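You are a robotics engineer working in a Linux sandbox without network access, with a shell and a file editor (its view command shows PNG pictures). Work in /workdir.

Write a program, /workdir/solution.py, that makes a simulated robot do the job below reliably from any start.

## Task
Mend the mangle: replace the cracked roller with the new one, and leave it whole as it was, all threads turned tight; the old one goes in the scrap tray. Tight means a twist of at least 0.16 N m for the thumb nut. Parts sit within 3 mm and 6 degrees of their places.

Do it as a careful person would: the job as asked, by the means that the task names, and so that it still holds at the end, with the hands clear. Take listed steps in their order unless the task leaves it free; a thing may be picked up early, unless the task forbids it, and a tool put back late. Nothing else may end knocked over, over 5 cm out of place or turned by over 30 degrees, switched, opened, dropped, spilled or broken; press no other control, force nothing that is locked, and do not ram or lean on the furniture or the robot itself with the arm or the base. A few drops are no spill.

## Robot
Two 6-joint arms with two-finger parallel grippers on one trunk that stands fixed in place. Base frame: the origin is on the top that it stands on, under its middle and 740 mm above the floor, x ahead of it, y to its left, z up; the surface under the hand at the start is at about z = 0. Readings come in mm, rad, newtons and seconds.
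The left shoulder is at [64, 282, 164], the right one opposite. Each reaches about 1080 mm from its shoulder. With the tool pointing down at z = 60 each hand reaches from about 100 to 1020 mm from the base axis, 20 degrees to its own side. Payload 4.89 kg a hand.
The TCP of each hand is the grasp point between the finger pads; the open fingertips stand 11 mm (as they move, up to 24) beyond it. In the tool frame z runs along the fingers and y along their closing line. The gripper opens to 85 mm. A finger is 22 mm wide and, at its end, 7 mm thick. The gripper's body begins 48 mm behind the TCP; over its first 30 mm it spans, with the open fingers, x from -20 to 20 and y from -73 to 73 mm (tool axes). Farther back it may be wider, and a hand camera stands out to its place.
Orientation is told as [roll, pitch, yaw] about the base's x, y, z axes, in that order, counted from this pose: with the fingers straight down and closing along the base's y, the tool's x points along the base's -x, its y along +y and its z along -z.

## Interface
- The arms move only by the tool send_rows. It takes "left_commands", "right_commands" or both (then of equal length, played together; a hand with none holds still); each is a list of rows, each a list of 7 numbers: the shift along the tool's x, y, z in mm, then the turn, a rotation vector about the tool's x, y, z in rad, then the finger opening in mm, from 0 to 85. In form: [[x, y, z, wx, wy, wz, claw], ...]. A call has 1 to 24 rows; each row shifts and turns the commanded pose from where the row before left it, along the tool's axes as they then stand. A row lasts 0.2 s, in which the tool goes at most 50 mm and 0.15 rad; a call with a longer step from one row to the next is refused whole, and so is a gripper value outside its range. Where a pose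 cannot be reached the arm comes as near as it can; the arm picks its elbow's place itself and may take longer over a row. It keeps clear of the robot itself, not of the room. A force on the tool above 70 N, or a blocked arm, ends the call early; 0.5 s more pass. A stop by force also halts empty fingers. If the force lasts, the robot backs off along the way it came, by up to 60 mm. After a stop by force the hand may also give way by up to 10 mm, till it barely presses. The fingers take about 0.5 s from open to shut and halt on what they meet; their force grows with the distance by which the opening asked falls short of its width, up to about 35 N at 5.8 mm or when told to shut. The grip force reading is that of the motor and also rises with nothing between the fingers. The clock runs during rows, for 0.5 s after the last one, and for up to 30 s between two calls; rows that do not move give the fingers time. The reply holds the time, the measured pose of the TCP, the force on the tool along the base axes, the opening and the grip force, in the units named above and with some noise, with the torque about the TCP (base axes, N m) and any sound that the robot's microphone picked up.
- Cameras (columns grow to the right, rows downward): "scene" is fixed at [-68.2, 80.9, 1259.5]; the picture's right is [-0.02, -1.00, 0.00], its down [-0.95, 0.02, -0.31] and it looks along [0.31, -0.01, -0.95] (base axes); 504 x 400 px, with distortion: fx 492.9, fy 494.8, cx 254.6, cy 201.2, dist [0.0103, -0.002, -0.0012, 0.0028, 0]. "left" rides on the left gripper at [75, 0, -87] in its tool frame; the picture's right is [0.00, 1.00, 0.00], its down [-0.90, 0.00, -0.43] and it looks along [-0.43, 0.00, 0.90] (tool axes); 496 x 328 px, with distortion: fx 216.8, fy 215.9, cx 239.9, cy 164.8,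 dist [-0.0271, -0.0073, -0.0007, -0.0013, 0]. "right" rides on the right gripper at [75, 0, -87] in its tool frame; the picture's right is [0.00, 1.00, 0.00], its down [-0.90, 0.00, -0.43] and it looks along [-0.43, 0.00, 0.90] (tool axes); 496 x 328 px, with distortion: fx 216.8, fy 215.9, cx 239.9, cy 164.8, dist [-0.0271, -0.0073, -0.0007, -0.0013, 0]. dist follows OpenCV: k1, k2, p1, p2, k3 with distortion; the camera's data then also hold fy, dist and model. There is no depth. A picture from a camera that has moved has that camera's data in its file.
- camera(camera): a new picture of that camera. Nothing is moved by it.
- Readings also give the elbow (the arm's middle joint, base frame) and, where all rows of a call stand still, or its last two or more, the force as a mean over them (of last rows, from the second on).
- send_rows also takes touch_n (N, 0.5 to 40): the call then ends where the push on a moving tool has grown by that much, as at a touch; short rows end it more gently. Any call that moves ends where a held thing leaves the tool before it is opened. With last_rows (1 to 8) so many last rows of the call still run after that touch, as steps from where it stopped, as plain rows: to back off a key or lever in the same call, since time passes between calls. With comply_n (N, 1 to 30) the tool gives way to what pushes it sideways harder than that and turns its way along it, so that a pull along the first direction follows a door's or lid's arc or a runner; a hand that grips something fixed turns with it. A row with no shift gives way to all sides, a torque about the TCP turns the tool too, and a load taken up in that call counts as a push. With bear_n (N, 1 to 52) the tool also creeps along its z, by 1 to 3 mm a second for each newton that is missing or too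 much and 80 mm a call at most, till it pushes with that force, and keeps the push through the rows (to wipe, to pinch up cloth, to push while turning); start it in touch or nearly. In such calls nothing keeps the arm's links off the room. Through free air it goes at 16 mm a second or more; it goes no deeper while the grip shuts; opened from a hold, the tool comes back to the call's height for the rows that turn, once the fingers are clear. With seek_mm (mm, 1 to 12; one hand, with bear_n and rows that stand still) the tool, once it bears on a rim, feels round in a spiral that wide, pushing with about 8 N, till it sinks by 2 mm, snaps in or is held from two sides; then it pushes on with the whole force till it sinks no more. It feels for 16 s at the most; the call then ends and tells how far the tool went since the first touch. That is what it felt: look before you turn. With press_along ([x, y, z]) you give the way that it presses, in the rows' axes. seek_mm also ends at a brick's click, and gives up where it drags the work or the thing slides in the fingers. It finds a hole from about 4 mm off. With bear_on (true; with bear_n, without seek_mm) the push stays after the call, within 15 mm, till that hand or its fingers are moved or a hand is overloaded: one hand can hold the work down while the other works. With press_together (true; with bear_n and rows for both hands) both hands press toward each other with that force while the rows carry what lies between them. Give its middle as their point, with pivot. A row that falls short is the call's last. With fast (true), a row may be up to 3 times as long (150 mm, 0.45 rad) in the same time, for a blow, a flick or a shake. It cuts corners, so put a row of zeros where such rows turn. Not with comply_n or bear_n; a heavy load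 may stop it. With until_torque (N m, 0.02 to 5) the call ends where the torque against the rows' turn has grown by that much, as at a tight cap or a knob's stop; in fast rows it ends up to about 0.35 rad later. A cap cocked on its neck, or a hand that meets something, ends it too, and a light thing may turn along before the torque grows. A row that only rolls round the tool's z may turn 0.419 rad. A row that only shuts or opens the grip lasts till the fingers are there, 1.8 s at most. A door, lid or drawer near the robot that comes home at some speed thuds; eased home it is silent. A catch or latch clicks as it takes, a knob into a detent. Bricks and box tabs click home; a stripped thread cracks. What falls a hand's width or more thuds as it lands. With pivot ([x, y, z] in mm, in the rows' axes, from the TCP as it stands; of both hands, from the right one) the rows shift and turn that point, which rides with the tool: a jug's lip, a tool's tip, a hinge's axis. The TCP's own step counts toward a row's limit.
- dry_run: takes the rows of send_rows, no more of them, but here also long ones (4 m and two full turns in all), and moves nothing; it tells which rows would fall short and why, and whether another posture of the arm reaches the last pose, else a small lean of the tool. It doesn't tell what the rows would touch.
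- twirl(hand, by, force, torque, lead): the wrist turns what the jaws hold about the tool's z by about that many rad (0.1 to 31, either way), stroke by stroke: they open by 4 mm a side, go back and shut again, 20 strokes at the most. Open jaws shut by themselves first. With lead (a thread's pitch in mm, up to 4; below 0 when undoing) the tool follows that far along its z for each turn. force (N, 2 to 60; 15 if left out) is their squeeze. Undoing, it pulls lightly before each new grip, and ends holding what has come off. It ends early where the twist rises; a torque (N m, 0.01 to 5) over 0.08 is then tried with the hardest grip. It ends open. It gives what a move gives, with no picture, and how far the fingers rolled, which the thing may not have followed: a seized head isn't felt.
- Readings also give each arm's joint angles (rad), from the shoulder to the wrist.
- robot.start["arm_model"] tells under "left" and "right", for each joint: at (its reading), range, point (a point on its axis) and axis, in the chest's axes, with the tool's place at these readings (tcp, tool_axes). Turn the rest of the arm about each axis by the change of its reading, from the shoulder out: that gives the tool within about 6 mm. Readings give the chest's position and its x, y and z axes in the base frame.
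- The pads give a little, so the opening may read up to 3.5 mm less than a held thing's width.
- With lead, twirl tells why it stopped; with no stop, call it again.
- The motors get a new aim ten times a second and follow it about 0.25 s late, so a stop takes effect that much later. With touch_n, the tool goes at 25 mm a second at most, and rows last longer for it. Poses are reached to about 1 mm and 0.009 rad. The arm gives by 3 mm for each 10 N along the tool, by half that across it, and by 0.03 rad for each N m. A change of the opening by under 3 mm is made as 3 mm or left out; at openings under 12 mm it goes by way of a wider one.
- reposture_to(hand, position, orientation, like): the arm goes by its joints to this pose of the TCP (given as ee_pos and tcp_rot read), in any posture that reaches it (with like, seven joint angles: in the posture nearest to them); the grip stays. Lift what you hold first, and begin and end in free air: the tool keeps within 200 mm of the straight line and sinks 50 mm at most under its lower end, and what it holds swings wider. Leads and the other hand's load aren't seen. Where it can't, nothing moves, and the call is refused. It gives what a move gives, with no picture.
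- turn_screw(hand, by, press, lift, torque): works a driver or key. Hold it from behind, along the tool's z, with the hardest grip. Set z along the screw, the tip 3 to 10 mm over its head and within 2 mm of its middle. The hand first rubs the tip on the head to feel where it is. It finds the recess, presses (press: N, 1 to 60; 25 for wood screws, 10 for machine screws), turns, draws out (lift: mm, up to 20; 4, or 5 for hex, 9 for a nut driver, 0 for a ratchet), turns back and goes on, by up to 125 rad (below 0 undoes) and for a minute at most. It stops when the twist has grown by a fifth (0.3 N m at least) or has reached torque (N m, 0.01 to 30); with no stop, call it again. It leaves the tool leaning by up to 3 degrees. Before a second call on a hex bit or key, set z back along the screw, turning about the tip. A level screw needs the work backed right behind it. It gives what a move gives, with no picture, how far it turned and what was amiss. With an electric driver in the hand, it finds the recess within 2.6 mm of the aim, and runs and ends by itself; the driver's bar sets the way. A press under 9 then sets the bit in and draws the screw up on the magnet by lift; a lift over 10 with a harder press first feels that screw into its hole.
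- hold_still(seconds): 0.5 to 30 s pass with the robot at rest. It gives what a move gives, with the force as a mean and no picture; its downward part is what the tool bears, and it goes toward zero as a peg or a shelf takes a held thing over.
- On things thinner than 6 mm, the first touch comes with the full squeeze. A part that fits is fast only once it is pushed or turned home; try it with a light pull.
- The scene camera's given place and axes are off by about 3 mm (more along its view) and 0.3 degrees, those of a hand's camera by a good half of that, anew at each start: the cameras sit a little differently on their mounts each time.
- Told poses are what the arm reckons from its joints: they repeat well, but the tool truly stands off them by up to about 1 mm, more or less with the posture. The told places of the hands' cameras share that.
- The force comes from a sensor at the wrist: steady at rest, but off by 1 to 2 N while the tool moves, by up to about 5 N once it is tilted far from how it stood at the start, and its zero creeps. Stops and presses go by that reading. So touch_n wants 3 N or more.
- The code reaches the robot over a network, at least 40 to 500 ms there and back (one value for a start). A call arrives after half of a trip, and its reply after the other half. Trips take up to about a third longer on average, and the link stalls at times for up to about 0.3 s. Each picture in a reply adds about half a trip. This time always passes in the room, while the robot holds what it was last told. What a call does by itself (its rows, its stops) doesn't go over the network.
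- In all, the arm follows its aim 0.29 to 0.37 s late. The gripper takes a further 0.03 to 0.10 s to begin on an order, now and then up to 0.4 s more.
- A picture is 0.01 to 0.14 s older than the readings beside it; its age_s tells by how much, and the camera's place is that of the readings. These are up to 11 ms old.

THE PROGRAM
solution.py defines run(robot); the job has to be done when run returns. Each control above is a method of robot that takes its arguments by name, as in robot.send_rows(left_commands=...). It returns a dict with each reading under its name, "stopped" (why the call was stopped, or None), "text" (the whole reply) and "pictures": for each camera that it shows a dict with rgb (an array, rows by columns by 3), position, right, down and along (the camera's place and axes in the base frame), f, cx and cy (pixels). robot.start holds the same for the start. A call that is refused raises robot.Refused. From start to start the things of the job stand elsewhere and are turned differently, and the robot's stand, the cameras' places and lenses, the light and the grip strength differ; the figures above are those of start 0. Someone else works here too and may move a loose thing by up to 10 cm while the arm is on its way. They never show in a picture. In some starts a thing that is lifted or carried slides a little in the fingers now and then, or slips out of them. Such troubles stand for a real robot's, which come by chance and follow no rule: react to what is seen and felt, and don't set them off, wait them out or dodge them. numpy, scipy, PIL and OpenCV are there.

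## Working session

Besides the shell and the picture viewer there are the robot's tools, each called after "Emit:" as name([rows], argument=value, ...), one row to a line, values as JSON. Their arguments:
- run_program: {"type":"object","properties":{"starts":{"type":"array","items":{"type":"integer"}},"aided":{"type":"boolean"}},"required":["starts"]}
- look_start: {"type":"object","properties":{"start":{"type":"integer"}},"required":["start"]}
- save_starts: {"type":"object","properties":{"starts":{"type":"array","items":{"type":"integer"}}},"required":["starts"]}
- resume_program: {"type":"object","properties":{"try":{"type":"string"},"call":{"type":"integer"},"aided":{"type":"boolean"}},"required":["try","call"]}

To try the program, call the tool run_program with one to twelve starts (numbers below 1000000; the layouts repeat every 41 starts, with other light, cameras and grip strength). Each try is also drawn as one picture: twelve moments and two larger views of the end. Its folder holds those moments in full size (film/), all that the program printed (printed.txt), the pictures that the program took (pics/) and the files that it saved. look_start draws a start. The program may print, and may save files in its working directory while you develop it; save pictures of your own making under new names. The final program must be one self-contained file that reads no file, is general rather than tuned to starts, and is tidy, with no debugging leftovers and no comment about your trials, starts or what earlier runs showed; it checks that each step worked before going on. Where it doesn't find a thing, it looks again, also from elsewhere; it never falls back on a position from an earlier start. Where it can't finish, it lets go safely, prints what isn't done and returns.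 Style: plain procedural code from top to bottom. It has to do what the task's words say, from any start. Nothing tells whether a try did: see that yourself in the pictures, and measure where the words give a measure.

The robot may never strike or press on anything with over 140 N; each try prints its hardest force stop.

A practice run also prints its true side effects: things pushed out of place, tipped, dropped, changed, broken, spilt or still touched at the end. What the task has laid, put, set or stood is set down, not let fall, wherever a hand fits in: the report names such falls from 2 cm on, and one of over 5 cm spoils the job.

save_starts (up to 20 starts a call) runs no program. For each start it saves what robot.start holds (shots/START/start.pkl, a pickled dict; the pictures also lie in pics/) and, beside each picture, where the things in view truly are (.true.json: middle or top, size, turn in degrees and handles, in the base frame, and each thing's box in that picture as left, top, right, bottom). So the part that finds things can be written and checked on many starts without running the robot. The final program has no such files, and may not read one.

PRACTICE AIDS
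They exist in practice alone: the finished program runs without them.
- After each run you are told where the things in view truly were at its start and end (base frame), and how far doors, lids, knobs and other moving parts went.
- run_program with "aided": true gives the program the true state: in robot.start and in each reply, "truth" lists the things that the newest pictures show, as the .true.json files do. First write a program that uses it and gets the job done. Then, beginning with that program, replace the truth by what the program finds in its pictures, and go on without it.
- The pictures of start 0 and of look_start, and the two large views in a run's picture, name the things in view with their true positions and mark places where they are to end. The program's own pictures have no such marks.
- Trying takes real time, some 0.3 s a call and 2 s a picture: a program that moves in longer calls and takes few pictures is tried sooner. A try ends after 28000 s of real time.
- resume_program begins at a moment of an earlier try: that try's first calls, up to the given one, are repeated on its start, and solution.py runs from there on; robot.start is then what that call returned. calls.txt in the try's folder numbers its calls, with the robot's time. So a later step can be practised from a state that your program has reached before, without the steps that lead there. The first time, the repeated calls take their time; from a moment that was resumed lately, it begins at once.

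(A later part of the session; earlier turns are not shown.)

```bash
cd /workdir/dev; wc -l *.py | tail -60; cat build.sh; cat core.py
```

```text
    54 cstat.py
    95 dbg.py
   256 e1.py
    31 e2.py
    47 e3.py
     4 e4.py
     7 ed.py
   168 find.py
     7 g1.py
    13 g2.py
    22 geo.py
   321 job.py
    44 lib0.py
    69 lib1.py
   272 look.py
    21 mc.py
    86 mock.py
    41 mod.py
    10 mont.py
   280 plan.py
    39 sab.py
   170 skel.py
    14 summ.py
    13 t1.py
    15 t10.py
    23 t11.py
    28 t12.py
    26 t13.py
    20 t14.py
     8 t15.py
    19 t16.py
    13 t17.py
    19 t18.py
     8 t19.py
    16 t2.py
    26 t20.py
    11 t21.py
    13 t22.py
    40 t23.py
    16 t24.py
    27 t25.py
    16 t26.py
    12 t27.py
    30 t28.py
    10 t29.py
    38 t3.py
    13 t30.py
    19 t31.py
    10 t4.py
    20 t5.py
    44 t6.py
    11 t7.py
    18 t8.py
    45 t9.py
    10 t_arm.py
    15 t_fing.py
    39 tl.py
    13 up.py
   180 vis.py
  3217 total
#!/bin/bash
cd /workdir/dev
if [ "$1" = final ]; then cat core.py vis.py mod.py find.py plan.py look.py job.py > ../solution.py
else cat core.py vis.py mod.py find.py plan.py look.py job.py dbg.py $1 > ../solution.py; fi
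python3 -c "import ast;ast.parse(open('/workdir/solution.py').read())" && wc -l ../solution.py
"""Mends the mangle: takes off the nuts, the yoke and the blocks, swaps the roller and builds it up again."""
import itertools

import cv2
import numpy as np
from scipy.spatial.distance import cdist
from scipy.spatial.transform import Rotation

PI = np.pi
ORIGIN = np.zeros(3)
X, Y, Z = np.eye(3)
HANDS = ('right', 'left')

# The mangle's frame: u across it, v along its rollers, z up from the table. Heights are those of the parts' middles.
ROD_V, BLOCK_V = 137.0, 100.0
ROLLER_Z, BLOCK_Z, YOKE_Z, NUT_Z, LOOSE_NUT_Z = 130.0, 166.0, 201.0, 217.0, 225.0
PLATE_TOP, TRAY_FLOOR = 12.0, 4.0
THREAD_PITCH = 1.25
TIGHT_TWIST, FINAL_TWIST = 0.16, 0.42

ROLL_LIMIT = 2.97
NEAREST_X = -40.0

world = {}


class Stuck(Exception):
    """A step of the job could not be finished."""


class Dropped(Exception):
    """The thing in the hand has slipped out."""


# ---------------------------------------------------------------- geometry

def spin(vector):
    return Rotation.from_rotvec(vector).as_matrix()


def wrap(angle):
    return (angle + PI) % (2 * PI) - PI


def heading(yaw):
    return np.array([np.cos(yaw), np.sin(yaw), 0.0])


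def bearing(vector):
    return np.arctan2(vector[1], vector[0])


def apart(a, b):
    """Distance between two points as seen from above."""
    return np.linalg.norm(a[:2] - b[:2])


def tool_axes(yaw, pitch=0.0, roll=0.0):
    """Tool axes for fingers down and the camera looking along yaw."""
    return Rotation.from_euler('xyz', [roll, pitch, yaw]).as_matrix() @ np.diag([-1.0, 1.0, -1.0])


def on_mangle(u, v, z):
    return world['origin'] + spin(Z * world['yaw']) @ np.array([u, v, z], float)


def box(centre, R, size):
    return np.asarray(centre, float), R, np.asarray(size, float) / 2


def corners(solid):
    centre, R, half = solid
    return centre + (half * np.array(list(np.ndindex(2, 2, 2))) * 2 - half) @ R.T


def stack(boxes):
    return [np.array(column) for column in zip(*boxes)]


def placed(spheres, p, R):
    """Spheres (x, y, z, radius) taken from their own axes to a pose."""
    return np.c_[p + spheres[:, :3] @ R.T, spheres[:, 3]]


def gap(spheres, stacked):
    """Least distance between any of the spheres and any of the stacked boxes."""
    centres, axes, halves = stacked
    over = np.abs((spheres[:, :3] - centres[:, None]) @ axes) - halves[:, None]
    return (np.linalg.norm(np.maximum(over, 0), axis=2) + np.minimum(over.max(axis=2), 0) - spheres[:, 3]).min()


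def spacing(first, second):
    """Least distance between two sets of spheres."""
    return (cdist(first[:, :3], second[:, :3]) - first[:, 3:] - second[:, 3]).min()


def lowest(spheres):
    return (spheres[:, 2] - spheres[:, 3]).min()


# ---------------------------------------------------------------- the robot's shape

def other(hand):
    return HANDS[1 - HANDS.index(hand)]


def ready_pose(hand):
    """High over the table, looking down."""
    return np.array([320.0, 260.0 if hand == 'left' else -260.0, 480.0]), tool_axes(0)


def standby_pose(hand):
    """Raised upright, out of the other arm's way."""
    side = 1 if hand == 'left' else -1
    return np.array([350.0, side * 98.0, 1000.0]), tool_axes(-side * PI / 6, -PI / 2 + 0.1)


def tip_reach(opening):
    """How far the fingertips stand beyond the TCP."""
    return np.sqrt(57.15 ** 2 - (opening / 2 - 4.9) ** 2) - 32.8


def arm_posture(hand, p, R):
    """Swing, wrist roll and link spheres (ten a link, from the shoulder out) for a pose; None if out of reach."""
    side = 1.0 if hand == 'right' else -1.0
    shoulder = world['shoulder'][hand]
    wrist = p - 242 * R[:, 2]
    if apart(wrist, shoulder) < 170:
        return None
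    swing = bearing(wrist - shoulder) - side * np.arcsin(134 / apart(wrist, shoulder))
    out, inward = heading(swing), side * heading(swing + PI / 2)
    last = side * np.cross(R[:, 2], inward)
    last /= np.linalg.norm(last)
    fore = wrist - 100 * last - 127 * inward
    far, high = (fore - shoulder) @ out, fore[2] - shoulder[2]
    span = np.hypot(far, high)
    if not 162 < span < 812:
        return None
    lift = np.arctan2(high, far) + np.arccos((425 ** 2 + span ** 2 - 392 ** 2) / (850 * span))
    elbow = shoulder + 425 * (np.cos(lift) * out + np.sin(lift) * Z)
    roll = np.arctan2(np.cross(R[:, 0], last) @ R[:, 2], -R[:, 0] @ last)
    starts = [shoulder, shoulder + 138 * inward, elbow, elbow, fore - 15 * inward, wrist - 100 * last, wrist]
    ends = [shoulder + 150 * inward, elbow + 138 * inward, elbow + 150 * inward, fore, fore + 127 * inward, wrist,
            p - 115 * R[:, 2]]
    centres = np.linspace(starts, ends, 10, axis=1).reshape(-1, 3)
    return swing, roll, np.c_[centres, np.repeat([66, 50, 64, 48, 46, 46, 43], 10)]


def hand_spheres(p, R, opening):
    half, tip = opening / 2, tip_reach(opening)
    finger = [(half + 3.5, tip - 4, 4, 7), (half + 5, tip - 13, 6, 5), (half + 7, tip - 25, 8, 3),
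              (half + 13, tip - 42, 13, 6), (half / 2 + 34, tip - 60, 16, 4), (48, -75, 20, 0)]
    fingers = [(sx * x, sy * y, z, r) for y, z, r, x in finger for sx in (-1, 1) for sy in (-1, 1)]
    return placed(np.array(fingers + [(0, 0, -84, 38), (45, 0, -118, 22), (82, 0, -102, 28)]), p, R)


def clearance(hand, p, R, jaw, stacked, carried=None):
    """The least room round the arm, the hand and the spheres that it carries; far below zero if out of reach."""
    posture = arm_posture(hand, p, R)
    if posture is None or abs(posture[1]) > ROLL_LIMIT:
        return -100.0
    arm, tool = posture[2], hand_spheres(p, R, jaw)
    if lowest(tool) < 0.5:
        return -50.0
    if carried is not None:
        tool = np.vstack([tool, placed(carried, p, R)])
    body = np.vstack([arm[:20], world['feet']])
    return min(gap(tool, stacked), gap(arm, stacked) - 6, lowest(arm) - 10,
               spacing(np.vstack([arm[40:], tool]), body) - 22,
               spacing(np.vstack([arm, tool]), world['resting'][other(hand)]) - 15)


# ---------------------------------------------------------------- moving

def reading(hand, name):
    return world['reply'][hand + '_' + name]


def measured(hand):
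    roll, pitch, yaw = reading(hand, 'tcp_rot')
    return np.array(reading(hand, 'ee_pos'), float), tool_axes(yaw, pitch, roll)


def force(hand):
    return np.array(world['reply'].get(hand + '_mean force', reading(hand, 'wrist_force')), float)


def wrist_roll(hand):
    """The last joint, counted as a turn about the tool's z."""
    return reading(hand, 'joint angles')[6] * (1 if hand == 'right' else -1)


def still_rows(jaw, count=2):
    return [[0, 0, 0, 0, 0, 0, jaw]] * count


def roll_rows(angle, jaw, advance=0.0):
    count = int(abs(angle) / 0.415) + 1
    return [[0, 0, advance / count, 0, 0, angle / count, jaw]] * count


def send(hand, rows, **options):
    """Play rows and keep track of the commanded pose. Returns whether they ran to their end."""
    for first in range(0, len(rows), 24):
        part = [[float(value) for value in row] for row in rows[first:first + 24]]
        world['reply'] = world['robot'].send_rows(**{hand + '_commands': part}, **options)
        world['jaw'][hand] = part[-1][6]
        p, R = world['aim'][hand]
        for row in part:
            p, R = p + R @ row[:3], R @ spin(row[3:6])
        at, axes = measured(hand)
        astray = np.linalg.norm(at - p) > 12 or Rotation.from_matrix(axes.T @ R).magnitude() > 0.15
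        ended = bool(world['reply']['stopped']) or astray
        world['aim'][hand] = (at, axes) if ended or 'bear_n' in options else (p, R)
        if world['load'] and reading(hand, 'opening') < 8:
            raise Dropped
        if ended:
            return False
    return True


def touched():
    """Whether the last call was ended by a touch."""
    return bool(world['reply']['stopped'])


def set_jaw(hand, jaw):
    send(hand, still_rows(jaw))


def path(hand, start, goal, step):
    """Poses along a straight line, turning the way that the last joint's range allows."""
    (p0, R0), (p1, R1) = start, goal
    first, last = arm_posture(hand, p0, R0), arm_posture(hand, p1, R1)
    turn = wrap(bearing(R1[:, 1]) - bearing(R0[:, 1]))
    if first and last:
        allowed = (last[0] - first[0]) - (last[1] - first[1])
        turn += 2 * PI * np.round((allowed - turn) / (2 * PI))
    lean = Rotation.from_matrix((spin(Z * turn) @ R0).T @ R1).as_rotvec()
    count = int(max(np.linalg.norm(p1 - p0) / step, (abs(turn) + np.linalg.norm(lean)) / 0.148)) + 1
    return [(p0 + t * (p1 - p0), spin(Z * turn * t) @ R0 @ spin(lean * t)) for t in np.linspace(0, 1, count + 1)]


def move(hand, p, R=None, jaw=None, step=45.0, pause=0, **options):
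    start = world['aim'][hand]
    jaw = world['jaw'][hand] if jaw is None else jaw
    poses = path(hand, start, (p, start[1] if R is None else R), step)
    rows = [[*(Ra.T @ (pb - pa)), *Rotation.from_matrix(Ra.T @ Rb).as_rotvec(), jaw]
            for (pa, Ra), (pb, Rb) in zip(poses, poses[1:])]
    return send(hand, rows + still_rows(jaw, pause), **options)


def move_exactly(hand, p, R=None, jaw=None, step=25.0, within=0.5):
    """In free air: go to the pose, and take out what the measured pose is still off."""
    R = world['aim'][hand][1] if R is None else R
    for _ in range(3):
        if not move(hand, p, R, jaw, step, pause=2):
            return False
        at, axes = world['aim'][hand] = measured(hand)
        if np.linalg.norm(at - p) < within and Rotation.from_matrix(axes.T @ R).magnitude() < within / 80:
            break
    return np.linalg.norm(at - p) < 3
```

```bash
cd /workdir/dev; cat vis.py mod.py
```

```text
# ---------------------------------------------------------------- pictures

# Colours relative to the table's: log(R/G), log(G/B), log(brightness).
COLOURS = {
    'table': [(0.01, 0.02, -0.25), (0, -0.01, 0), (-0.03, -0.06, 0.25), (0.01, 0.03, -0.7)],
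    'wood': [(0, 0.13, 0), (-0.02, 0.09, 0.35), (-0.04, 0.05, 0.5), (-0.1, 0.04, 0.6)],
    'brass': [(0, 0.32, 0), (-0.04, 0.24, 0.45), (-0.12, 0.14, 0.8), (0.04, 0.48, -0.3)],
    'orange': [(0.12, 0.28, -0.3), (0.08, 0.18, -0.1), (0.16, 0.38, -0.7), (0.09, 0.17, -0.8)],
    'cream': [(-0.16, -0.12, 0.55), (-0.14, -0.09, 0.1)],
    'glare': [(-0.22, -0.22, 0.85), (-0.22, -0.05, 0.9)],
    'grey': [(-0.17, -0.15, -0.6), (-0.35, -0.45, -0.4), (-0.45, -0.35, 0.2)],
    'black': [(-0.17, -0.15, -1.2), (-0.08, -0.05, -1.4)],
    'green': [(-0.5, 0, -0.55), (-0.38, -0.1, 0.15), (-0.3, 0.05, -0.7)],
    'red': [(0.25, -0.2, -0.1), (0.5, -0.17, -0.5), (0.75, -0.1, -1.2)],
}


def colour_shares(rgb):
    """For each colour class, how far every pixel belongs to it."""
    red, green, blue = np.moveaxis(np.log(cv2.GaussianBlur(rgb, (0, 0), 0.8) + 6), -1, 0)
    tint = np.dstack([red - green, green - blue, green])
    brown = tint[(np.abs(tint[..., 0] - 0.25) < 0.16) & (np.abs(tint[..., 1] - 0.27) < 0.17) & (green > 3.9)]
    table = np.median(brown, axis=0) if len(brown) > 500 else np.array([0.22, 0.27, 4.75])
    for _ in range(4):
        close = brown[np.linalg.norm(brown[:, :2] - table[:2], axis=1) < 0.05]
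        table = np.median(close, axis=0) if len(close) > 200 else table
    scale = np.array([1.3, 1.0, 0.18], np.float32)
    tint = (tint - table.astype(np.float32)) * scale
    apart = np.stack([np.min([np.linalg.norm(tint - scale * np.float32(shade), axis=2) for shade in shades], axis=0)
                      for shades in COLOURS.values()])
    weight = np.exp((apart.min(axis=0) - apart) / 0.015)
    return dict(zip(COLOURS, weight / weight.sum(axis=0)))


def project(view, points):
    local = (points - view['position']) @ view['axes']
    return local[..., :2] / np.maximum(local[..., 2:], 1.0) * view['focal'] + view['centre']


def sample(image, pixels):
    """The image at these pixels; zero outside it."""
    flat = np.clip(pixels, -9, 2000).reshape(-1, 2).astype(np.float32)
    flat = np.pad(flat, ((0, -len(flat) % 1024), (0, 0))).reshape(-1, 1024, 2)
    values = cv2.remap(image, flat, None, cv2.INTER_LINEAR).reshape(-1, *image.shape[2:])
    return values[:pixels.size // 2].reshape(pixels.shape[:-1] + image.shape[2:])


def fill_hull(image, view, points, value):
    if ((points - view['position']) @ view['axes'][:, 2]).min() > 5:
        hull = cv2.convexHull(np.clip(project(view, points), -4000, 4000).round().astype(np.int32))
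        cv2.fillConvexPoly(image, hull, value)


def make_view(picture, hand, tool, opening):
    """A picture without distortion, with its camera's pose and a mask of what the fingers leave free."""
    matrix = np.array([[picture['f'], 0, picture['cx']], [0, picture['fy'], picture['cy']], [0, 0, 1]])
    rgb = cv2.undistort(picture['rgb'].astype(np.float32), matrix, np.array(picture['dist'], float))
    (p, R), (position, axes) = tool, world['mount'][hand]
    view = {'rgb': rgb, 'position': p + R @ position, 'axes': R @ axes,
            'focal': np.diag(matrix)[:2], 'centre': matrix[:2, 2] - 0.5}
    mixed = rgb @ np.float32([[0.33, 1.2, 0], [0.34, -1.2, 1.2], [0.33, 0, -1.2]])
    view['mixed'] = cv2.GaussianBlur(mixed, (0, 0), 0.6)
    free = cv2.erode((rgb.max(axis=2) > 0).astype(np.float32), np.ones((7, 7)), borderValue=0)
    half, tip = opening / 2, tip_reach(opening)
    finger = [(12, half + 0.5, tip + 1), (12, half + 8, tip + 1), (12, half + 17, tip - 14), (12, half + 0.5, tip - 38)]
    links = [(20, half, tip - 39), (17, half + 31, tip - 42), (20, 10, -62), (17, half / 2 + 52, -68), (20, 12, -85)]
    for piece in (finger, links, [(13, 0, -47), (13, 38, -47), (38, 0, -70), (38, 38, -70)]):
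        for side in (-1, 1):
            corners = np.array([(sign * x, side * y, z) for x, y, z in piece for sign in (-1, 1)])
            fill_hull(free, view, p + corners @ R.T, 0)
    view['free'] = free
    return view


# ---------------------------------------------------------------- fitting outlines

def line(start, end, spacing=3.0):
    start, end = np.array(start, float), np.array(end, float)
    length = np.linalg.norm(end - start)
    count = int(min(length / spacing, 45)) + 1
    steps = (np.arange(count)[:, None] + 0.5) / count
    return np.hstack([start + steps * (end - start), np.tile((end - start) / length, (count, 1))])


def ring(centre, axis, radius):
    first, second = np.roll(axis, 1), np.roll(axis, 2)
    angles = np.linspace(0, 2 * PI, int(12 + 2 * radius), endpoint=False)[:, None]
    return np.hstack([centre + radius * (np.cos(angles) * first + np.sin(angles) * second),
                      np.cos(angles) * second - np.sin(angles) * first])


def shape(bricks=(), drums=(), marks=()):
    """A model made of bricks (centre, size), drums (centre, axis, radius, length) and further edges."""
    edges, solids = list(marks), []
    for centre, size in bricks:
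        centre, half = np.array(centre, float), np.array(size) / 2
        for axis in np.eye(3):
            for first, second in ((1, 1), (1, -1), (-1, 1), (-1, -1)):
                middle = centre + half * (first * np.roll(axis, 1) + second * np.roll(axis, 2))
                edges.append(line(middle - half * axis, middle + half * axis))
        normals = np.vstack([np.eye(3), -np.eye(3)])
        solids.append((normals, normals @ centre + np.tile(half, 2) - 0.3))
    for centre, axis, radius, length in drums:
        edges += [ring(centre + end * axis * length / 2, axis, radius) for end in (-1, 1)]
        normals = np.vstack([axis, -axis, ring(0, axis, 1.0)[:, :3]])
        reach = np.r_[[length / 2 - 0.3] * 2, np.full(len(normals) - 2, 0.965 * radius)]
        solids.append((normals, normals @ centre + reach))
    boxes = list(bricks) + [(centre, np.where(axis, length, 2 * radius)) for centre, axis, radius, length in drums]
    return {'edges': np.vstack(edges), 'solids': solids, 'drums': drums, 'boxes': boxes}


def seen_edges(model, eye):
    """The model's edge points, with their directions, that can be seen from eye (in its own axes)."""
    edges = [model['edges']]
    for centre, axis, radius, length in model['drums']:
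        toward = eye - centre - axis * ((eye - centre) @ axis)
        near = radius / max(np.linalg.norm(toward), 1e-6)
        if near < 0.9:
            for side in (-1, 1):
                limb = centre + near * (near * toward + side * np.sqrt(1 - near ** 2) * np.cross(axis, toward))
                edges.append(line(limb - axis * length / 2, limb + axis * length / 2))
    edges = np.vstack(edges)
    for normals, offsets in model['solids']:
        rate = (eye - edges[:, :3]) @ normals.T
        cross = (offsets - edges[:, :3] @ normals.T) / np.where(np.abs(rate) < 1e-9, 1e-9, rate)
        enter, leave = np.where(rate < 0, cross, 0).max(axis=1), np.where(rate >= 0, cross, 1).min(axis=1)
        edges = edges[np.maximum(enter, 0) >= leave]
    return edges


def match_edges(view, model, pose, reach):
    """For each seen edge point: the Jacobian, the way to the nearest step in the picture, and how clear that is."""
    p, R = pose
    edges = seen_edges(model, (view['position'] - p) @ R)
    pixels = project(view, p + edges[:, :3] @ R.T)
    keep = sample(view['free'], pixels) > 0.9
    edges, pixels = edges[keep], pixels[keep]
    if len(edges) == 0:
        return np.zeros((0, 6)), np.zeros(0), np.zeros(0)
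    points = edges[:, :3]
    moved = [project(view, p + (points + 0.01 * step) @ R.T) - pixels
             for step in [edges[:, 3:], X, Y, Z, *(np.cross(axis, points) / 100 for axis in np.eye(3))]]
    along = moved[0] / np.maximum(np.linalg.norm(moved[0], axis=1, keepdims=True), 1e-9)
    across = along[:, ::-1] * [-1, 1]
    jacobian = np.stack([(step * across).sum(axis=1) for step in moved[1:]], axis=1) * np.repeat([100, 10000], 3)
    ways = np.arange(-reach - 1, reach + 1.01, 0.5)
    grid = pixels[:, None] + ways[:, None] * across[:, None]
    profile = sum(sample(view['mixed'], grid + shift * along[:, None]) for shift in (-1.2, 0, 1.2)) / 3
    slope = np.linalg.norm(profile[:, 2:] - profile[:, :-2], axis=2)
    clear = slope / (0.06 * profile[:, 1:-1, 0] + 4)
    clear = clear ** 2 / (1 + clear ** 2) * (sample(view['free'], grid[:, 1:-1]) > 0.9)
    peaks = (slope[:, 1:-1] >= slope[:, :-2]) & (slope[:, 1:-1] > slope[:, 2:])
    merit = peaks * clear[:, 1:-1] * np.exp(-0.5 * (ways[2:-2] / (0.7 * reach)) ** 2)
    rows, best = np.arange(len(points)), merit.argmax(axis=1)
    before, top, after = (slope[rows, best + step] for step in range(3))
    way = ways[2:-2][best] + 0.25 * np.clip((after - before) / np.maximum(2 * top - before - after, 1e-6), -1, 1)
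    return jacobian, way, clear[rows, best + 1] * peaks[rows, best]


def fit_pose(views, model, pose, slack, reaches=(5, 5, 4, 3, 2, 2, 2)):
    """Pull a model's outline onto the pictures' edges. slack is the doubt in mm and rad, in the model's axes.

    Returns the pose and the share of the outline that found an edge."""
    p, R = pose
    total, stiffness, share = np.zeros(6), np.diag(1 / np.maximum(slack, 1e-5) ** 2), 0.0
    for reach in reaches:
        jacobian, way, clear = (np.concatenate(column) for column in
                                zip(*[match_edges(view, model, (p, R), reach) for view in views]))
        if len(way) < 20:
            return pose, 0.0
        step = np.zeros(6)
        for tolerance in reach * np.array([1.0, 0.5, 0.3, 0.25]):
            weight = clear ** 2 / (1 + ((way - jacobian @ step) / tolerance) ** 2) ** 2 * min(1, 150 / len(way))
            step = np.linalg.solve(jacobian.T @ (weight[:, None] * jacobian) + stiffness,
                                   jacobian.T @ (weight * way) - stiffness @ total)
        p, R, total = p + R @ step[:3], R @ spin(step[3:]), total + step
        share = np.mean(clear * np.exp(-0.5 * ((way - jacobian @ step) / 0.7) ** 2))
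    return (p, R), share


# ---------------------------------------------------------------- the things

# The robot's own mast and its foot, and the place of a camera on its hand.
MAST = [((0, 0, 40), np.eye(3), (96, 96, 80)), ((-28, 0, 92), np.eye(3), (212, 62, 32)),
        ((-108, 0, 560), spin(-0.18 * Y), (60, 60, 920))]
CAMERA_MOUNT = np.array([75.0, 0.0, -87.0]), Rotation.from_euler('xyz', [-25.49, 0, 90], degrees=True).as_matrix()

# Straight pieces of the open gripper's outline, as its own camera sees them (tool axes, one side).
GRIPPER_OUTLINE = [((10.99, 47.98, 7.92), (11.08, 43.3, 7.49)), ((6.68, 42.0, 9.6), (-6.53, 41.84, 9.02)),
                   ((-9.26, 41.97, 5.54), (-9.48, 42.05, -22.33)), ((11.69, 12.89, -49.16), (11.36, 7.51, -48.98)),
                   ((11.35, 5.84, -49.48), (11.37, 1.0, -50.8)), ((7.59, 55.67, -2.13), (7.69, 55.65, -19.66)),
                   ((11.84, 43.65, 3.94), (11.93, 43.6, -23.62))]

# Each part in its own axes, from its middle: x is the way that lies along the rollers, z is up.
NUT = shape(drums=[(2 * Z, Z, 14.8, 12), (-6 * Z, Z, 8.5, 4)], marks=[ring(end * 8 * Z, Z, 3.9) for end in (-1, 1)])
NUT_DISC = shape(drums=NUT['drums'][:1])
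BLOCK = shape(bricks=[((-10.4, 0, -3), (2.8, 31.5, 48)), ((10.4, 0, -3), (2.8, 31.5, 48)), ((0, 0, -3), (18, 18, 48))],
              drums=[(24.3 * Z, Z, 7.5, 6.6)])
YOKE = shape(bricks=[(ORIGIN, (304, 32, 16))],
             marks=[ring(side * ROD_V * X + end * 8 * Z, Z, 4.75) for side in (-1, 1) for end in (-1, 1)])
ROLLER = shape(drums=[(ORIGIN, X, 21, 168), (ORIGIN, X, 8.4, 229)])
TRAY = shape(bricks=[(side * 138 * X, (4, 115, 30)) for side in (-1, 1)]
             + [(side * 55.5 * Y, (280, 4, 30)) for side in (-1, 1)])
CRADLE = shape(bricks=[(-9 * Z, (140, 60, 8)), (-60 * X, (20, 60, 26)), (60 * X, (20, 60, 26))])


def calibrate(hand, picture):
    """Correct the camera's place on the hand by the outline of the open fingers in its picture."""
    position, axes = world['mount'][hand]
    view = make_view(picture, hand, (ORIGIN, np.eye(3)), 85)
    view['free'][:-3] = 1
    model = shape(marks=[line(np.multiply(a, (1, side, 1)) - position, np.multiply(b, (1, side, 1)) - position, 1.5)
                         for a, b in GRIPPER_OUTLINE for side in (-1, 1)])
    starts = [ORIGIN] + [sign * 2.5 * axes[:, i] for sign in (-1, 1) for i in range(3)]
    slack = np.array([2, 2, 2, 0.0015, 0.0015, 0.0015])
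    (p, R), share = max((fit_pose([view], model, (position + start, np.eye(3)), slack, (8, 6, 4, 3, 2, 2))
                         for start in starts), key=lambda result: result[1])
    if share > 0.6:
        world['mount'][hand] = R.T @ (position - p) + position, R.T @ axes
```

```bash
cd /workdir/dev; cat find.py plan.py
```

```text
# ---------------------------------------------------------------- searching pictures

UPRIGHT, ON_END, ON_SIDE, UPSIDE_DOWN = np.eye(3), spin(Y * PI / 2), spin(X * PI / 2), spin(X * PI)

# size: the box that holds it, coloured: the part of that box that shows its colours; rests: the ways it may lie;
# turns: how many headings are tried; share: how much of its outline must be seen to believe it;
# grip: the TCP's height over its middle; free: the lift that takes it clear of its seat.
KINDS = {
    'nut': dict(model=NUT, size=(29, 29, 16), colours=('brass', 'orange', 'glare'), turns=12, share=0.42,
                rests=(UPRIGHT, UPSIDE_DOWN, ON_SIDE), grip=18.5, free=22, bias=(0.6, 0, -0.5)),
    'block': dict(model=BLOCK, size=(24, 32, 54), colours=('orange', 'brass', 'black'), turns=24, share=0.36,
                  rests=(UPRIGHT, UPSIDE_DOWN, ON_END, ON_SIDE), grip=24.5, free=35, bias=(1.0, 0, 0.3)),
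    'yoke': dict(model=YOKE, size=(304, 32, 16), colours=('wood', 'brass', 'glare'), turns=45, share=0.5,
                 rests=(UPRIGHT, ON_SIDE), grip=17.5, free=46, bias=(0, 0, 1.8)),
    'old roller': dict(model=ROLLER, size=(229, 42, 42), coloured=(168, 42, 42), colours=('orange', 'brass'),
                       turns=21, share=0.35, rests=(UPRIGHT,), grip=8, free=55, bias=ORIGIN),
    'new roller': dict(model=ROLLER, size=(226, 42, 42), colours=('cream', 'glare'),
                       turns=21, share=0.4, rests=(UPRIGHT,), grip=8, free=55, bias=ORIGIN),
    'tray': dict(model=TRAY, size=(280, 115, 30), colours=('red',), turns=15, rests=(UPRIGHT,)),
    'cradle': dict(model=CRADLE, size=(140, 60, 26), colours=('wood', 'glare'), turns=15, rests=(UPRIGHT,)),
    'plate': dict(size=(282, 110, 12), colours=('green',), turns=15, rests=(UPRIGHT,)),
}


def shares(view, *colours):
    if 'shares' not in view:
        view['shares'] = colour_shares(view['rgb'])
    return view['free'] * sum(view['shares'][colour] for colour in colours)


def cast(view, pixels, height):
    """Where the rays through these pixels come down to a height."""
    rays = np.c_[(pixels - view['centre']) / view['focal'], np.ones(len(pixels))] @ view['axes'].T
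    return (view['position'] + rays * (height - view['position'][2]) / np.minimum(rays[:, 2:], -1e-3))[:, :2]


def table_bounds(views):
    """The lowest and the highest x and y at which the views show the table's top."""
    masks = [cv2.morphologyEx(np.uint8(shares(view, 'table') > 0.5), cv2.MORPH_OPEN, np.ones((9, 9))) for view in views]
    points = np.vstack([cast(view, np.argwhere(mask)[:, ::-1], 0) for view, mask in zip(views, masks)])
    if len(points) < 1000:
        raise Stuck('the table is not to be seen')
    return np.percentile(points, [0.03, 99.97], axis=0)


def colour_layers(view, colours, hidden):
    """Where the colours show, and where they could show: over the table and beside the hidden boxes."""
    free = view['free'].copy()
    low, high = world['table']
    ground = cast(view, np.argwhere(free >= 0)[:, ::-1], 0).reshape(*free.shape, 2)
    free[((ground < (NEAREST_X, low[1])) | (ground > high - (8, 0))).any(axis=2)] = 0
    for solid in hidden:
        fill_hull(free, view, corners(solid), 0)
    return np.dstack([free * shares(view, *colours), free])


def colour_score(layered, size, rest, places):
    """How well a box at each of these places (x, y, z, slope, yaw) is filled, and not overrun, by the colour."""
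    half = np.array(size) / 2
    inner = half - np.minimum(0.3 * half, 5)
    inside = np.stack(np.meshgrid(*[np.linspace(-h, h, int(np.clip(h / 8 + 2, 2, 8))) for h in inner]), -1)
    inside = inside.reshape(-1, 3) @ rest.T
    a, b, c = np.abs(rest) @ half
    top = np.array([point for t in np.linspace(-0.7, 0.7, 5) for sign in (-1, 1)
                    for point in ((t * a, sign * (b + 5), c), (sign * (a + 5), t * b, c))])
    points = np.vstack([inside, top, top * (1, 1, -1)])
    points = places[:, None, :3] + points @ Rotation.from_euler('yz', places[:, 3:]).inv().as_matrix()
    score = 0
    for view, layers in layered:
        values = sample(layers, project(view, points))
        filled, seen = values[:, :len(inside)].mean(axis=1).T
        overrun = values[:, len(inside):, 0].reshape(len(places), 2, -1).min(axis=1).mean(axis=1)
        score += (2 * filled / (1 + seen) - 0.8 * overrun) / len(layered)
    return score


def best_places(layered, size, rest, places, step):
    """The best few of these places, each refined in ever smaller steps, as scores with poses."""
    if len(places) == 0:
        return []
    scores = np.concatenate([colour_score(layered, size, rest, part)
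                             for part in np.array_split(places, len(places) // 5000 + 1)])
    steps = np.array(list(itertools.product(*[np.unique(np.arange(-2, 3) * width) for width in step])))
    peaks, found = [], []
    for _ in range(4):
        if scores.max() < 0.2:
            break
        place = places[scores.argmax()]
        scores[np.linalg.norm(places[:, :3] - place[:3], axis=1) < min((np.abs(rest) @ size)[:2].max() / 2, 45)] = 0
        for shrink in (1.0, 0.7, 0.4, 0.2):
            tries = place + steps * shrink
            merit = colour_score(layered, size, rest, tries)
            place = tries[merit > merit.max() - 0.005].mean(axis=0)
        if not any(np.linalg.norm((place - peak)[:3]) < 3 and abs(np.sin(place[4] - peak[4])) < 0.15 for peak in peaks):
            peaks.append(place)
            found.append((merit.max(), (place[:3], spin(Z * place[4]) @ spin(Y * place[3]) @ rest)))
    return found


def search(view, thing, hidden=(), near=None, radius=150.0, floor=0.0):
    """Rough poses of a thing that rests at the height floor, best first, each with its score."""
    layers = colour_layers(view, thing['colours'], hidden)
    pixels = np.argwhere(layers[..., 0] > 0.5)[:, ::-1]
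    size, found = thing.get('coloured', thing['size']), []
    for rest in thing['rests']:
        half = np.abs(rest) @ size / 2
        pitch, height, turn = half[:2].min() / 3, floor + half[2], 2 * PI / thing['turns']
        seeds = cast(view, pixels, height)
        if near is not None:
            seeds = seeds[np.linalg.norm(seeds - near[:2], axis=1) < radius]
        seeds = np.unique((seeds / pitch).round(), axis=0) * pitch
        places = np.array([(x, y, height, 0, turn * i)
                           for x, y in seeds[::len(seeds) // 1200 + 1] for i in range(thing['turns'])])
        found += best_places([(view, layers)], size, rest, places, (pitch, pitch, 0, 0, turn / 2))
    return sorted(found, key=lambda entry: -entry[0])


def is_possible(thing, pose):
    """Whether a thing could have this pose without going through the table or the mangle."""
    spheres = placed(filling(thing), *pose)
    return lowest(spheres) > -10 and gap(spheres * (1, 1, 1, 0), stack(world['fixed'])) > -10


def search_leaning(layered, thing, near):
    """Rough poses of a long thing that may lie at any height and slope, from views of several sides."""
    grid = np.mgrid[-220:221:12, -220:221:12, 10:260:12].reshape(3, -1).T + near * (1, 1, 0)
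    filled, seen = np.sum([sample(layers, project(view, grid)) for view, layers in layered], axis=0).T
    stacked = stack(world['fixed'])
    seeds = [point for point in grid[(seen > 1.5) & (filled > 0.6 * seen)] if gap(np.c_[[point], 0], stacked) > 3]
    places = np.array([(*seed, slope, yaw) for seed in seeds[::len(seeds) // 1500 + 1]
                       for slope in np.arange(0.1, 1.2, 0.2) if np.sin(slope) * thing['size'][0] / 2 < seed[2] + 10
                       for yaw in np.arange(0, 2 * PI, PI / 12.5)])
    return best_places(layered, thing.get('coloured', thing['size']), UPRIGHT, places, (5, 5, 6, 0.06, 0.06))


def fit_thing(views, thing, pose, sideways, upward, yaw, reaches=(6, 5, 4, 3, 2, 2)):
    """Fit a resting thing's outline; the doubts are given along the base's axes."""
    share_out = np.abs(pose[1].T)
    slack = np.r_[share_out @ (sideways, sideways, upward), share_out @ (0, 0, yaw)]
    (p, R), share = fit_pose(views, thing['model'], pose, slack, reaches)
    return (p, spin(Z * Rotation.from_matrix(R @ pose[1].T).as_rotvec()[2]) @ pose[1]), share


def leaflet_boxes(views):
    """Boxes for the leaflet, a tent of card, from the long line in which its front meets the table."""
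    points = []
    for view in views:
        card = np.uint8(colour_layers(view, ('cream', 'glare'), ())[..., 0] > 0.5)
        card = cv2.morphologyEx(card, cv2.MORPH_OPEN, np.ones((5, 5)))
        beside = cv2.dilate(np.uint8(shares(view, 'table') > 0.5), np.ones((3, 3)))
        points.append(cast(view, np.argwhere(card & beside)[:, ::-1], 0))
    points = np.vstack(points + [np.zeros((1, 2))])
    best = points[:0]
    for yaw in np.arange(-0.7, 0.7, 0.012):
        depth = points @ heading(yaw)[:2]
        for level in np.unique((depth / 4).round()) * 4:
            inliers = points[np.abs(depth - level) < 4]
            if len(inliers) > len(best):
                best, R, front = inliers, spin(Z * yaw), level
    across = np.sort(best @ R[:2, 1])
    across = max(np.split(across, np.flatnonzero(np.diff(across) > 120) + 1), key=len)
    if np.ptp(across) < 250:
        return []
    foot, width = R @ (front, (across[0] + across[-1]) / 2, 0), 420 + abs(420 - np.ptp(across))
    return [box(foot + R @ (70, 0, 131), R @ spin(Y * 0.46), (8, width, 296)),
            box(foot + R @ (162, 0, 133), R, (64, width, 266)), box(foot + R @ (115, 0, 40), R, (150, width, 80))]


# ---------------------------------------------------------------- what stands where

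def add_thing(kind, name, seat=None):
    """A thing is at 'seat', 'table', 'tray' or 'perch' (lying on something); or at None while held or lost."""
    thing = dict(KINDS[kind], kind=kind, name=name, seat=seat, pose=seat, at='seat' if seat else None)
    world['things'].append(thing)
    return thing


def is_long(thing):
    return thing['size'][0] > 100


def half_height(thing, R):
    return np.abs(R[2]) @ thing['size'] / 2


def top(solid):
    centre, R, half = solid
    return centre[2] + np.abs(R[2]) @ half


def solids(thing):
    p, R = thing['pose']
    return [box(p + R @ centre, R, size) for centre, size in thing['model']['boxes']]


def known_boxes(*left_out):
    return world['fixed'] + [solid for thing in world['things'] if thing['at'] and thing['name'] not in left_out
                             for solid in solids(thing)]


def mangle_boxes(crank_sides):
    """The mangle's plate, lower roller and crank, and on either side its foot, post, bracket and rod."""
    pieces = [(0, 0, 6, 110, 282, PLATE_TOP), (0, 0, 88, 44, 186, 44)]
    for side in crank_sides:
        pieces += [(0, side * 175, 88, 20, 30, 24), (0, side * 195, 48, 36, 70, 36)]
    for side in (-1, 1):
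        pieces += [(0, side * BLOCK_V, 28, 90, 18, 56), (0, side * BLOCK_V, 110, 60, 18, 110),
                   (0, side * 128, 105, 24, 44, 26), (0, side * ROD_V, 170, 8, 8, 120)]
    return [box(on_mangle(*piece[:3]), spin(Z * world['yaw']), piece[3:]) for piece in pieces]


def filling(thing):
    """Spheres that fill a thing, in its own axes."""
    spheres = []
    for centre, size in thing['model']['boxes']:
        radius = min(size) / 2
        grid = [np.linspace(-reach, reach, int(np.ceil(reach / 9)) + 1) for reach in np.array(size) / 2 - radius]
        spheres += [(*np.add(centre, point), radius) for point in itertools.product(*grid)]
    return np.array(spheres)


def carried_spheres(load):
    """The held thing in the tool's axes, as it was taken and as it may slide."""
    spheres = placed(filling(load['thing']), load['offset'], load['turn'])
    return np.vstack([spheres, spheres + (0, 0, 10, 0)])


# ---------------------------------------------------------------- travelling

def least_room(hand, poses, jaw, stacked, carried=None):
    return min(clearance(hand, *pose, jaw, stacked, carried)
               for start, goal in zip(poses, poses[1:]) for pose in path(hand, start, goal, 20))


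def route(hand, start, goal, jaw):
    """Poses that lead up, across and down again, no higher than needed; None if there is no clear way."""
    jaw_now = world['jaw'][hand]
    around = stack(known_boxes()), carried_spheres(world['load']) if world['load'] else None
    leaving = max(0, 5 - clearance(hand, *start, jaw_now, *around))
    arriving = max(0, 5 - clearance(hand, *goal, jaw, *around))
    best, best_merit = None, -10.0
    for height, bulge in itertools.product(np.arange(max(min(start[0][2], goal[0][2]), 140), 660, 25), (0, 130, 260)):
        raised, over = [(np.r_[q[:2], max(q[2], height)], Q) for q, Q in (start, goal)]
        halves = path(hand, raised, over, 20)
        middle = halves[len(halves) // 2]
        across = [raised, (middle[0] + bulge * X, middle[1]), over] if bulge else [raised, over]
        merit = min(least_room(hand, across, jaw, *around) - 15, 5) - (height + bulge) / 200
        if merit > best_merit:
            upright = min(least_room(hand, [start, raised], jaw_now, *around) + leaving,
                          least_room(hand, [over, goal], jaw, *around) + arriving)
            merit -= 3 * max(0, 4 - upright)
            if merit > best_merit:
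                best, best_merit = across, merit
        if best_merit > 5 - height / 200:
            break
    return best


def stand_by(hand):
    if world['busy'] == hand:
        if not (travel(hand, *ready_pose(hand), 85) and move(hand, *standby_pose(hand))):
            raise Stuck(f'the {hand} hand cannot get clear')
        world['busy'] = None


def travel(hand, p, R, jaw=None):
    """Take a hand to a pose while the other one stands by. Returns whether it arrived."""
    if world['busy'] != hand:
        stand_by(other(hand))
        world['busy'] = hand
        move(hand, *ready_pose(hand))
    jaw = world['jaw'][hand] if jaw is None else jaw
    poses = route(hand, world['aim'][hand], (p, R), jaw)
    if poses is None:
        legs = route(hand, world['aim'][hand], ready_pose(hand), jaw), route(hand, ready_pose(hand), (p, R), jaw)
        poses = all(legs) and legs[0] + legs[1]
    return bool(poses and move(hand, *poses[0]) and all(move(hand, *pose, jaw) for pose in poses[1:])
                and move_exactly(hand, p, R, jaw, within=1.5))


# ---------------------------------------------------------------- choosing grasps and places

# The pitches, rolls and shifts along a thing that a grasp may have, either way.
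STYLES = {
    'seated': ((), (), ()),
    'nut to seat': ((), (), ()), 'nut': ((0.35, PI / 4, 1.15), (0.25,), ()),
    'block to seat': ((), (), ()), 'block': ((0.35, PI / 4, 1.15), (0.25,), ()),
    'yoke to seat': ((), (), (15,)), 'yoke': ((0.3, 0.55), (0.2,), (30, 60, 95, 125)),
    'roller to seat': ((), (0.2, 0.4, 0.6), (15,)), 'roller': ((0.35,), (0.2, 0.4, 0.6, 0.85), (15, 35, 55)),
}


def parking(thing):
    """Free places on the table (cost, foot, yaw), the near and roomy ones first."""
    new_roller = [(centre, R, half + 45) for rival in world['things'] if rival['kind'] == 'new roller'
                  and rival['at'] in ('table', 'perch') and rival is not thing for centre, R, half in solids(rival)]
    stacked = stack(known_boxes(thing['name']) + new_roller + world['blocked'])
    (_, right), (far, left) = world['table']
    reach = max(thing['size'][0] / 2 - 18, 0)
    footprint = np.array([(x, 0, 20, 20) for x in np.linspace(-reach, reach, int(reach / 12) + 1)])
    places = []
    for yaw in world['yaw'] + np.array([0, PI / 2]):
        R = spin(Z * yaw)
        for x, y in itertools.product(np.arange(230, far - 90, 30), np.arange(right + 200, left - 200, 30)):
            foot = np.array([x, y, 0])
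            room = gap(placed(footprint, foot, R), stacked)
            if room > 45:
                cost = (apart(foot, thing['pose'][0]) + apart(foot, thing['seat'][0])) / 200 - min(room, 65) / 30
                places += [(cost, foot, yaw), (cost, foot, yaw - PI)]
    places.sort(key=lambda place: place[0])
    return [(0, foot, yaw) for _, foot, yaw in places[:600]]


def places_for(thing, goal):
    """The ways (cost, foot, the tool's yaw) to set a thing down at its 'seat', in the 'tray' or on the 'table'."""
    if goal == 'table':
        return parking(thing)
    p, R = thing['seat'] if goal == 'seat' else world['tray']['pose']
    foot = np.r_[p[:2], p[2] - thing['size'][2] / 2 if goal == 'seat' else TRAY_FLOOR]
    turns = (0, PI, PI / 2, -PI / 2) if thing['kind'] == 'nut' else (0, PI)
    return [(0 if is_long(thing) or not turn else 2, foot, bearing(R[:, 0]) + turn) for turn in turns]


def choose_place(hand, load, goal, places):
    """The cheapest of the places that the hand can reach with this load: its cost, and the thing's pose there."""
    thing = load['thing']
    stacked, carried = stack(known_boxes(thing['name'])), carried_spheres(load)
    best = None
    for cost, foot, yaw in places:
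        tool = tool_axes(yaw, *load['laid'])
        R = tool @ load['level']
        centre = foot + half_height(thing, R) * Z
        p = centre - tool @ load['offset']
        if goal == 'seat':
            room = clearance(hand, p + (thing['free'] + 12) * Z, tool, 32, stacked, carried) + 8
            cost += 3 * (thing['kind'] in ('block', 'yoke') and R[:, 0] @ thing['seat'][1][:, 0] < 0)
        else:
            room = min([clearance(hand, p - back * tool[:, 2], tool, load['jaw'], stacked) for back in (0, 45)]
                       + [clearance(hand, p + up * Z, tool, 32, stacked, carried) for up in (60, 130, 200)])
        if goal == 'table' and room > 12:
            ready = R[2, 2] > 0.7 or is_long(thing)
            again = tool_axes(yaw) if ready else tool_axes(yaw if R[2, 2] < -0.7 else bearing(R[:, 2]), PI / 4)
            room = min(clearance(world['main'], centre - back * again[:, 2], again, load['jaw'], stacked)
                       for back in ((thing['grip'],) if ready else (30, 130)))
        if room > (12 if goal == 'table' else 3) and (best is None or cost < best[0]):
            best = cost, (centre, R)
            if cost == 0:
                break
    return best


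def grasp_styles(thing, goal):
    """Ways to take a thing (cost, hand, yaw, pitch, roll, shift along it, spare opening), cheapest first."""
    R, kind, seated = thing['pose'][1], thing['kind'], thing['at'] == 'seat'
    flat, plain = abs(R[2, 2]) > 0.7 or is_long(thing), seated or goal == 'seat'
    hands = (world['main'],) if seated or (plain and kind != 'new roller') else HANDS
    count = 12 if kind == 'nut' and flat else 2 if plain or is_long(thing) else 4
    yaws = bearing(R[:, 0] if flat else R[:, 2]) + np.arange(count) * 2 * PI / count
    pitches, rolls, shifts = STYLES['seated' if seated else kind.split()[-1] + ' to seat' * plain]
    styles = []
    for hand, yaw, pitch, roll, shift, spare in itertools.product(
            hands, yaws, *[{0, *sizes, *np.negative(sizes)} for sizes in (pitches, rolls, shifts)], (16, 10)):
        turn = abs(wrap(yaw - bearing(R[:, 0] if seated else -world['aim'][hand][1][:, 0])))
        cost = (hand != world['main']) + turn / 3 + 5 * abs(pitch) + 8 * abs(roll) + abs(shift) / 7 + (16 - spare) / 3
        if R[2, 2] < 0.7 and not is_long(thing) and not rights_it(thing, yaw, pitch):
            cost += 15
        styles.append((cost, hand, yaw, pitch, roll, shift, spare))
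    return sorted(styles)


def rights_it(thing, yaw, pitch):
    """Whether a thing taken at this pitch, and set down at the opposite one, comes a quarter turn nearer upright."""
    up = thing['pose'][1][:, 2]
    return abs(pitch) == PI / 4 and (spin(-2 * pitch * heading(yaw + PI / 2)) @ up)[2] > up[2] + 0.5


def make_grasp(thing, hand, yaw, pitch, roll, shift, spare):
    """The tool's pose for a style of grasp, how the thing will then sit in the hand, and how it is laid down."""
    centre, R = thing['pose']
    below = half_height(thing, R)
    sloped = spin(-np.arcsin(R[2, 0]) * heading(bearing(R[:, 0]) + PI / 2)) if is_long(thing) else UPRIGHT
    R, tool = sloped.T @ R, tool_axes(yaw, pitch)
    if 'roller' in thing['kind'] or (thing['kind'] == 'nut' and abs(R[2, 2]) > 0.7):
        R = spin(Z * yaw) @ (UPRIGHT if R[2, 2] > 0 else UPSIDE_DOWN)
    turn, width = tool.T @ R, np.abs(tool[:, 1] @ R) @ thing['size']
    depth = thing['grip'] if R[2, 2] > 0.7 and not pitch else min(thing['grip'], 16.5)
    offset = depth * Z - shift * heading(yaw) @ tool
    tool = sloped @ spin(roll * heading(yaw)) @ tool
    tipped = 0.7 * (is_long(thing) and R[2, 2] < 0.7)
    laid = -pitch if rights_it(thing, yaw, pitch) else pitch, tipped
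    for axes, height in ((tool, below), (tool_axes(yaw, *laid), half_height(thing, tool_axes(yaw, *laid) @ turn))):
        tips = min(lowest(hand_spheres(-axes @ offset, axes, jaw)[:8]) for jaw in (width, width + spare))
        up = axes[2] * (1, 0, 1)
        offset -= max(0, 2.5 - height - tips) * up / (up @ up)
    return dict(thing=thing, hand=hand, p=centre - tool @ offset, R=tool, width=width, jaw=width + spare,
                offset=offset, turn=turn, level=turn, laid=laid)


def way_out(grasp, stacked):
    """Shifts that take a grasped thing into the open: straight up, or first to one side. None if neither is clear."""
    thing, hand, width = grasp['thing'], grasp['hand'], grasp['width']
    if thing['at'] == 'seat':
        return [(thing['free'] + 2) * Z]
    touching = max(0, 4 - gap(placed(filling(thing), *thing['pose']), stacked))
    core = placed(filling(thing) - (0, 0, 0, touching), grasp['offset'], grasp['turn'])
    best, best_room = None, 0.0
    for aside in [ORIGIN] + [far * heading(yaw) for far in (40, 90) for yaw in np.arange(8) * PI / 4]:
        shifts = [13 * Z, 13 * Z + aside, 45 * Z + aside]
        poses = [(grasp['p'] + shift, grasp['R']) for shift in shifts + [240 * Z + aside]]
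        room = min(clearance(hand, *poses[-1], width, stacked, carried_spheres(grasp)) - 9, 8)
        if room > best_room:
            room = min(room, least_room(hand, poses, width, stacked, core)) - np.linalg.norm(aside) / 45
        if room > best_room:
            best, best_room = shifts if aside.any() else shifts[2:], room
        if best_room > 6:
            break
    return best


def plan(thing, goal, failed):
    """The best grasp that takes a thing to a goal, or None. Styles that have failed are put last."""
    R = thing['pose'][1]
    if goal == 'seat' and (R[2, 2] < 0.98 or thing['at'] == 'seat'):
        return None
    floor = thing['pose'][0][2] - half_height(thing, R)
    stacked = stack([solid for solid in known_boxes(thing['name']) if top(solid) > floor + 3])
    places = places_for(thing, goal)
    backs = (45,) if thing['at'] == 'seat' else (0, 20, 45, 110)
    best, best_merit = None, -np.inf
    for cost, hand, *style in grasp_styles(thing, goal):
        if 14 - cost <= best_merit:
            break
        grasp = make_grasp(thing, hand, *style)
        p, tool = grasp['p'], grasp['R']
        cost += 4 * sum(hand == tried['hand'] and np.linalg.norm(p - tried['p']) < 6
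                        and np.abs(tool - tried['R']).max() < 0.15 for tried in failed)
        room = 14
        for back in backs:
            if room > max(2, best_merit + cost):
                room = min(room, clearance(hand, p - back * tool[:, 2], tool, grasp['jaw'], stacked))
        if room > max(2, best_merit + cost):
            grasp['way'] = way_out(grasp, stacked)
            place = grasp['way'] and choose_place(hand, grasp, goal, places)
            if place and room - cost - place[0] > best_merit:
                best, best_merit = dict(grasp, goal=goal), room - cost - place[0]
    return best
```

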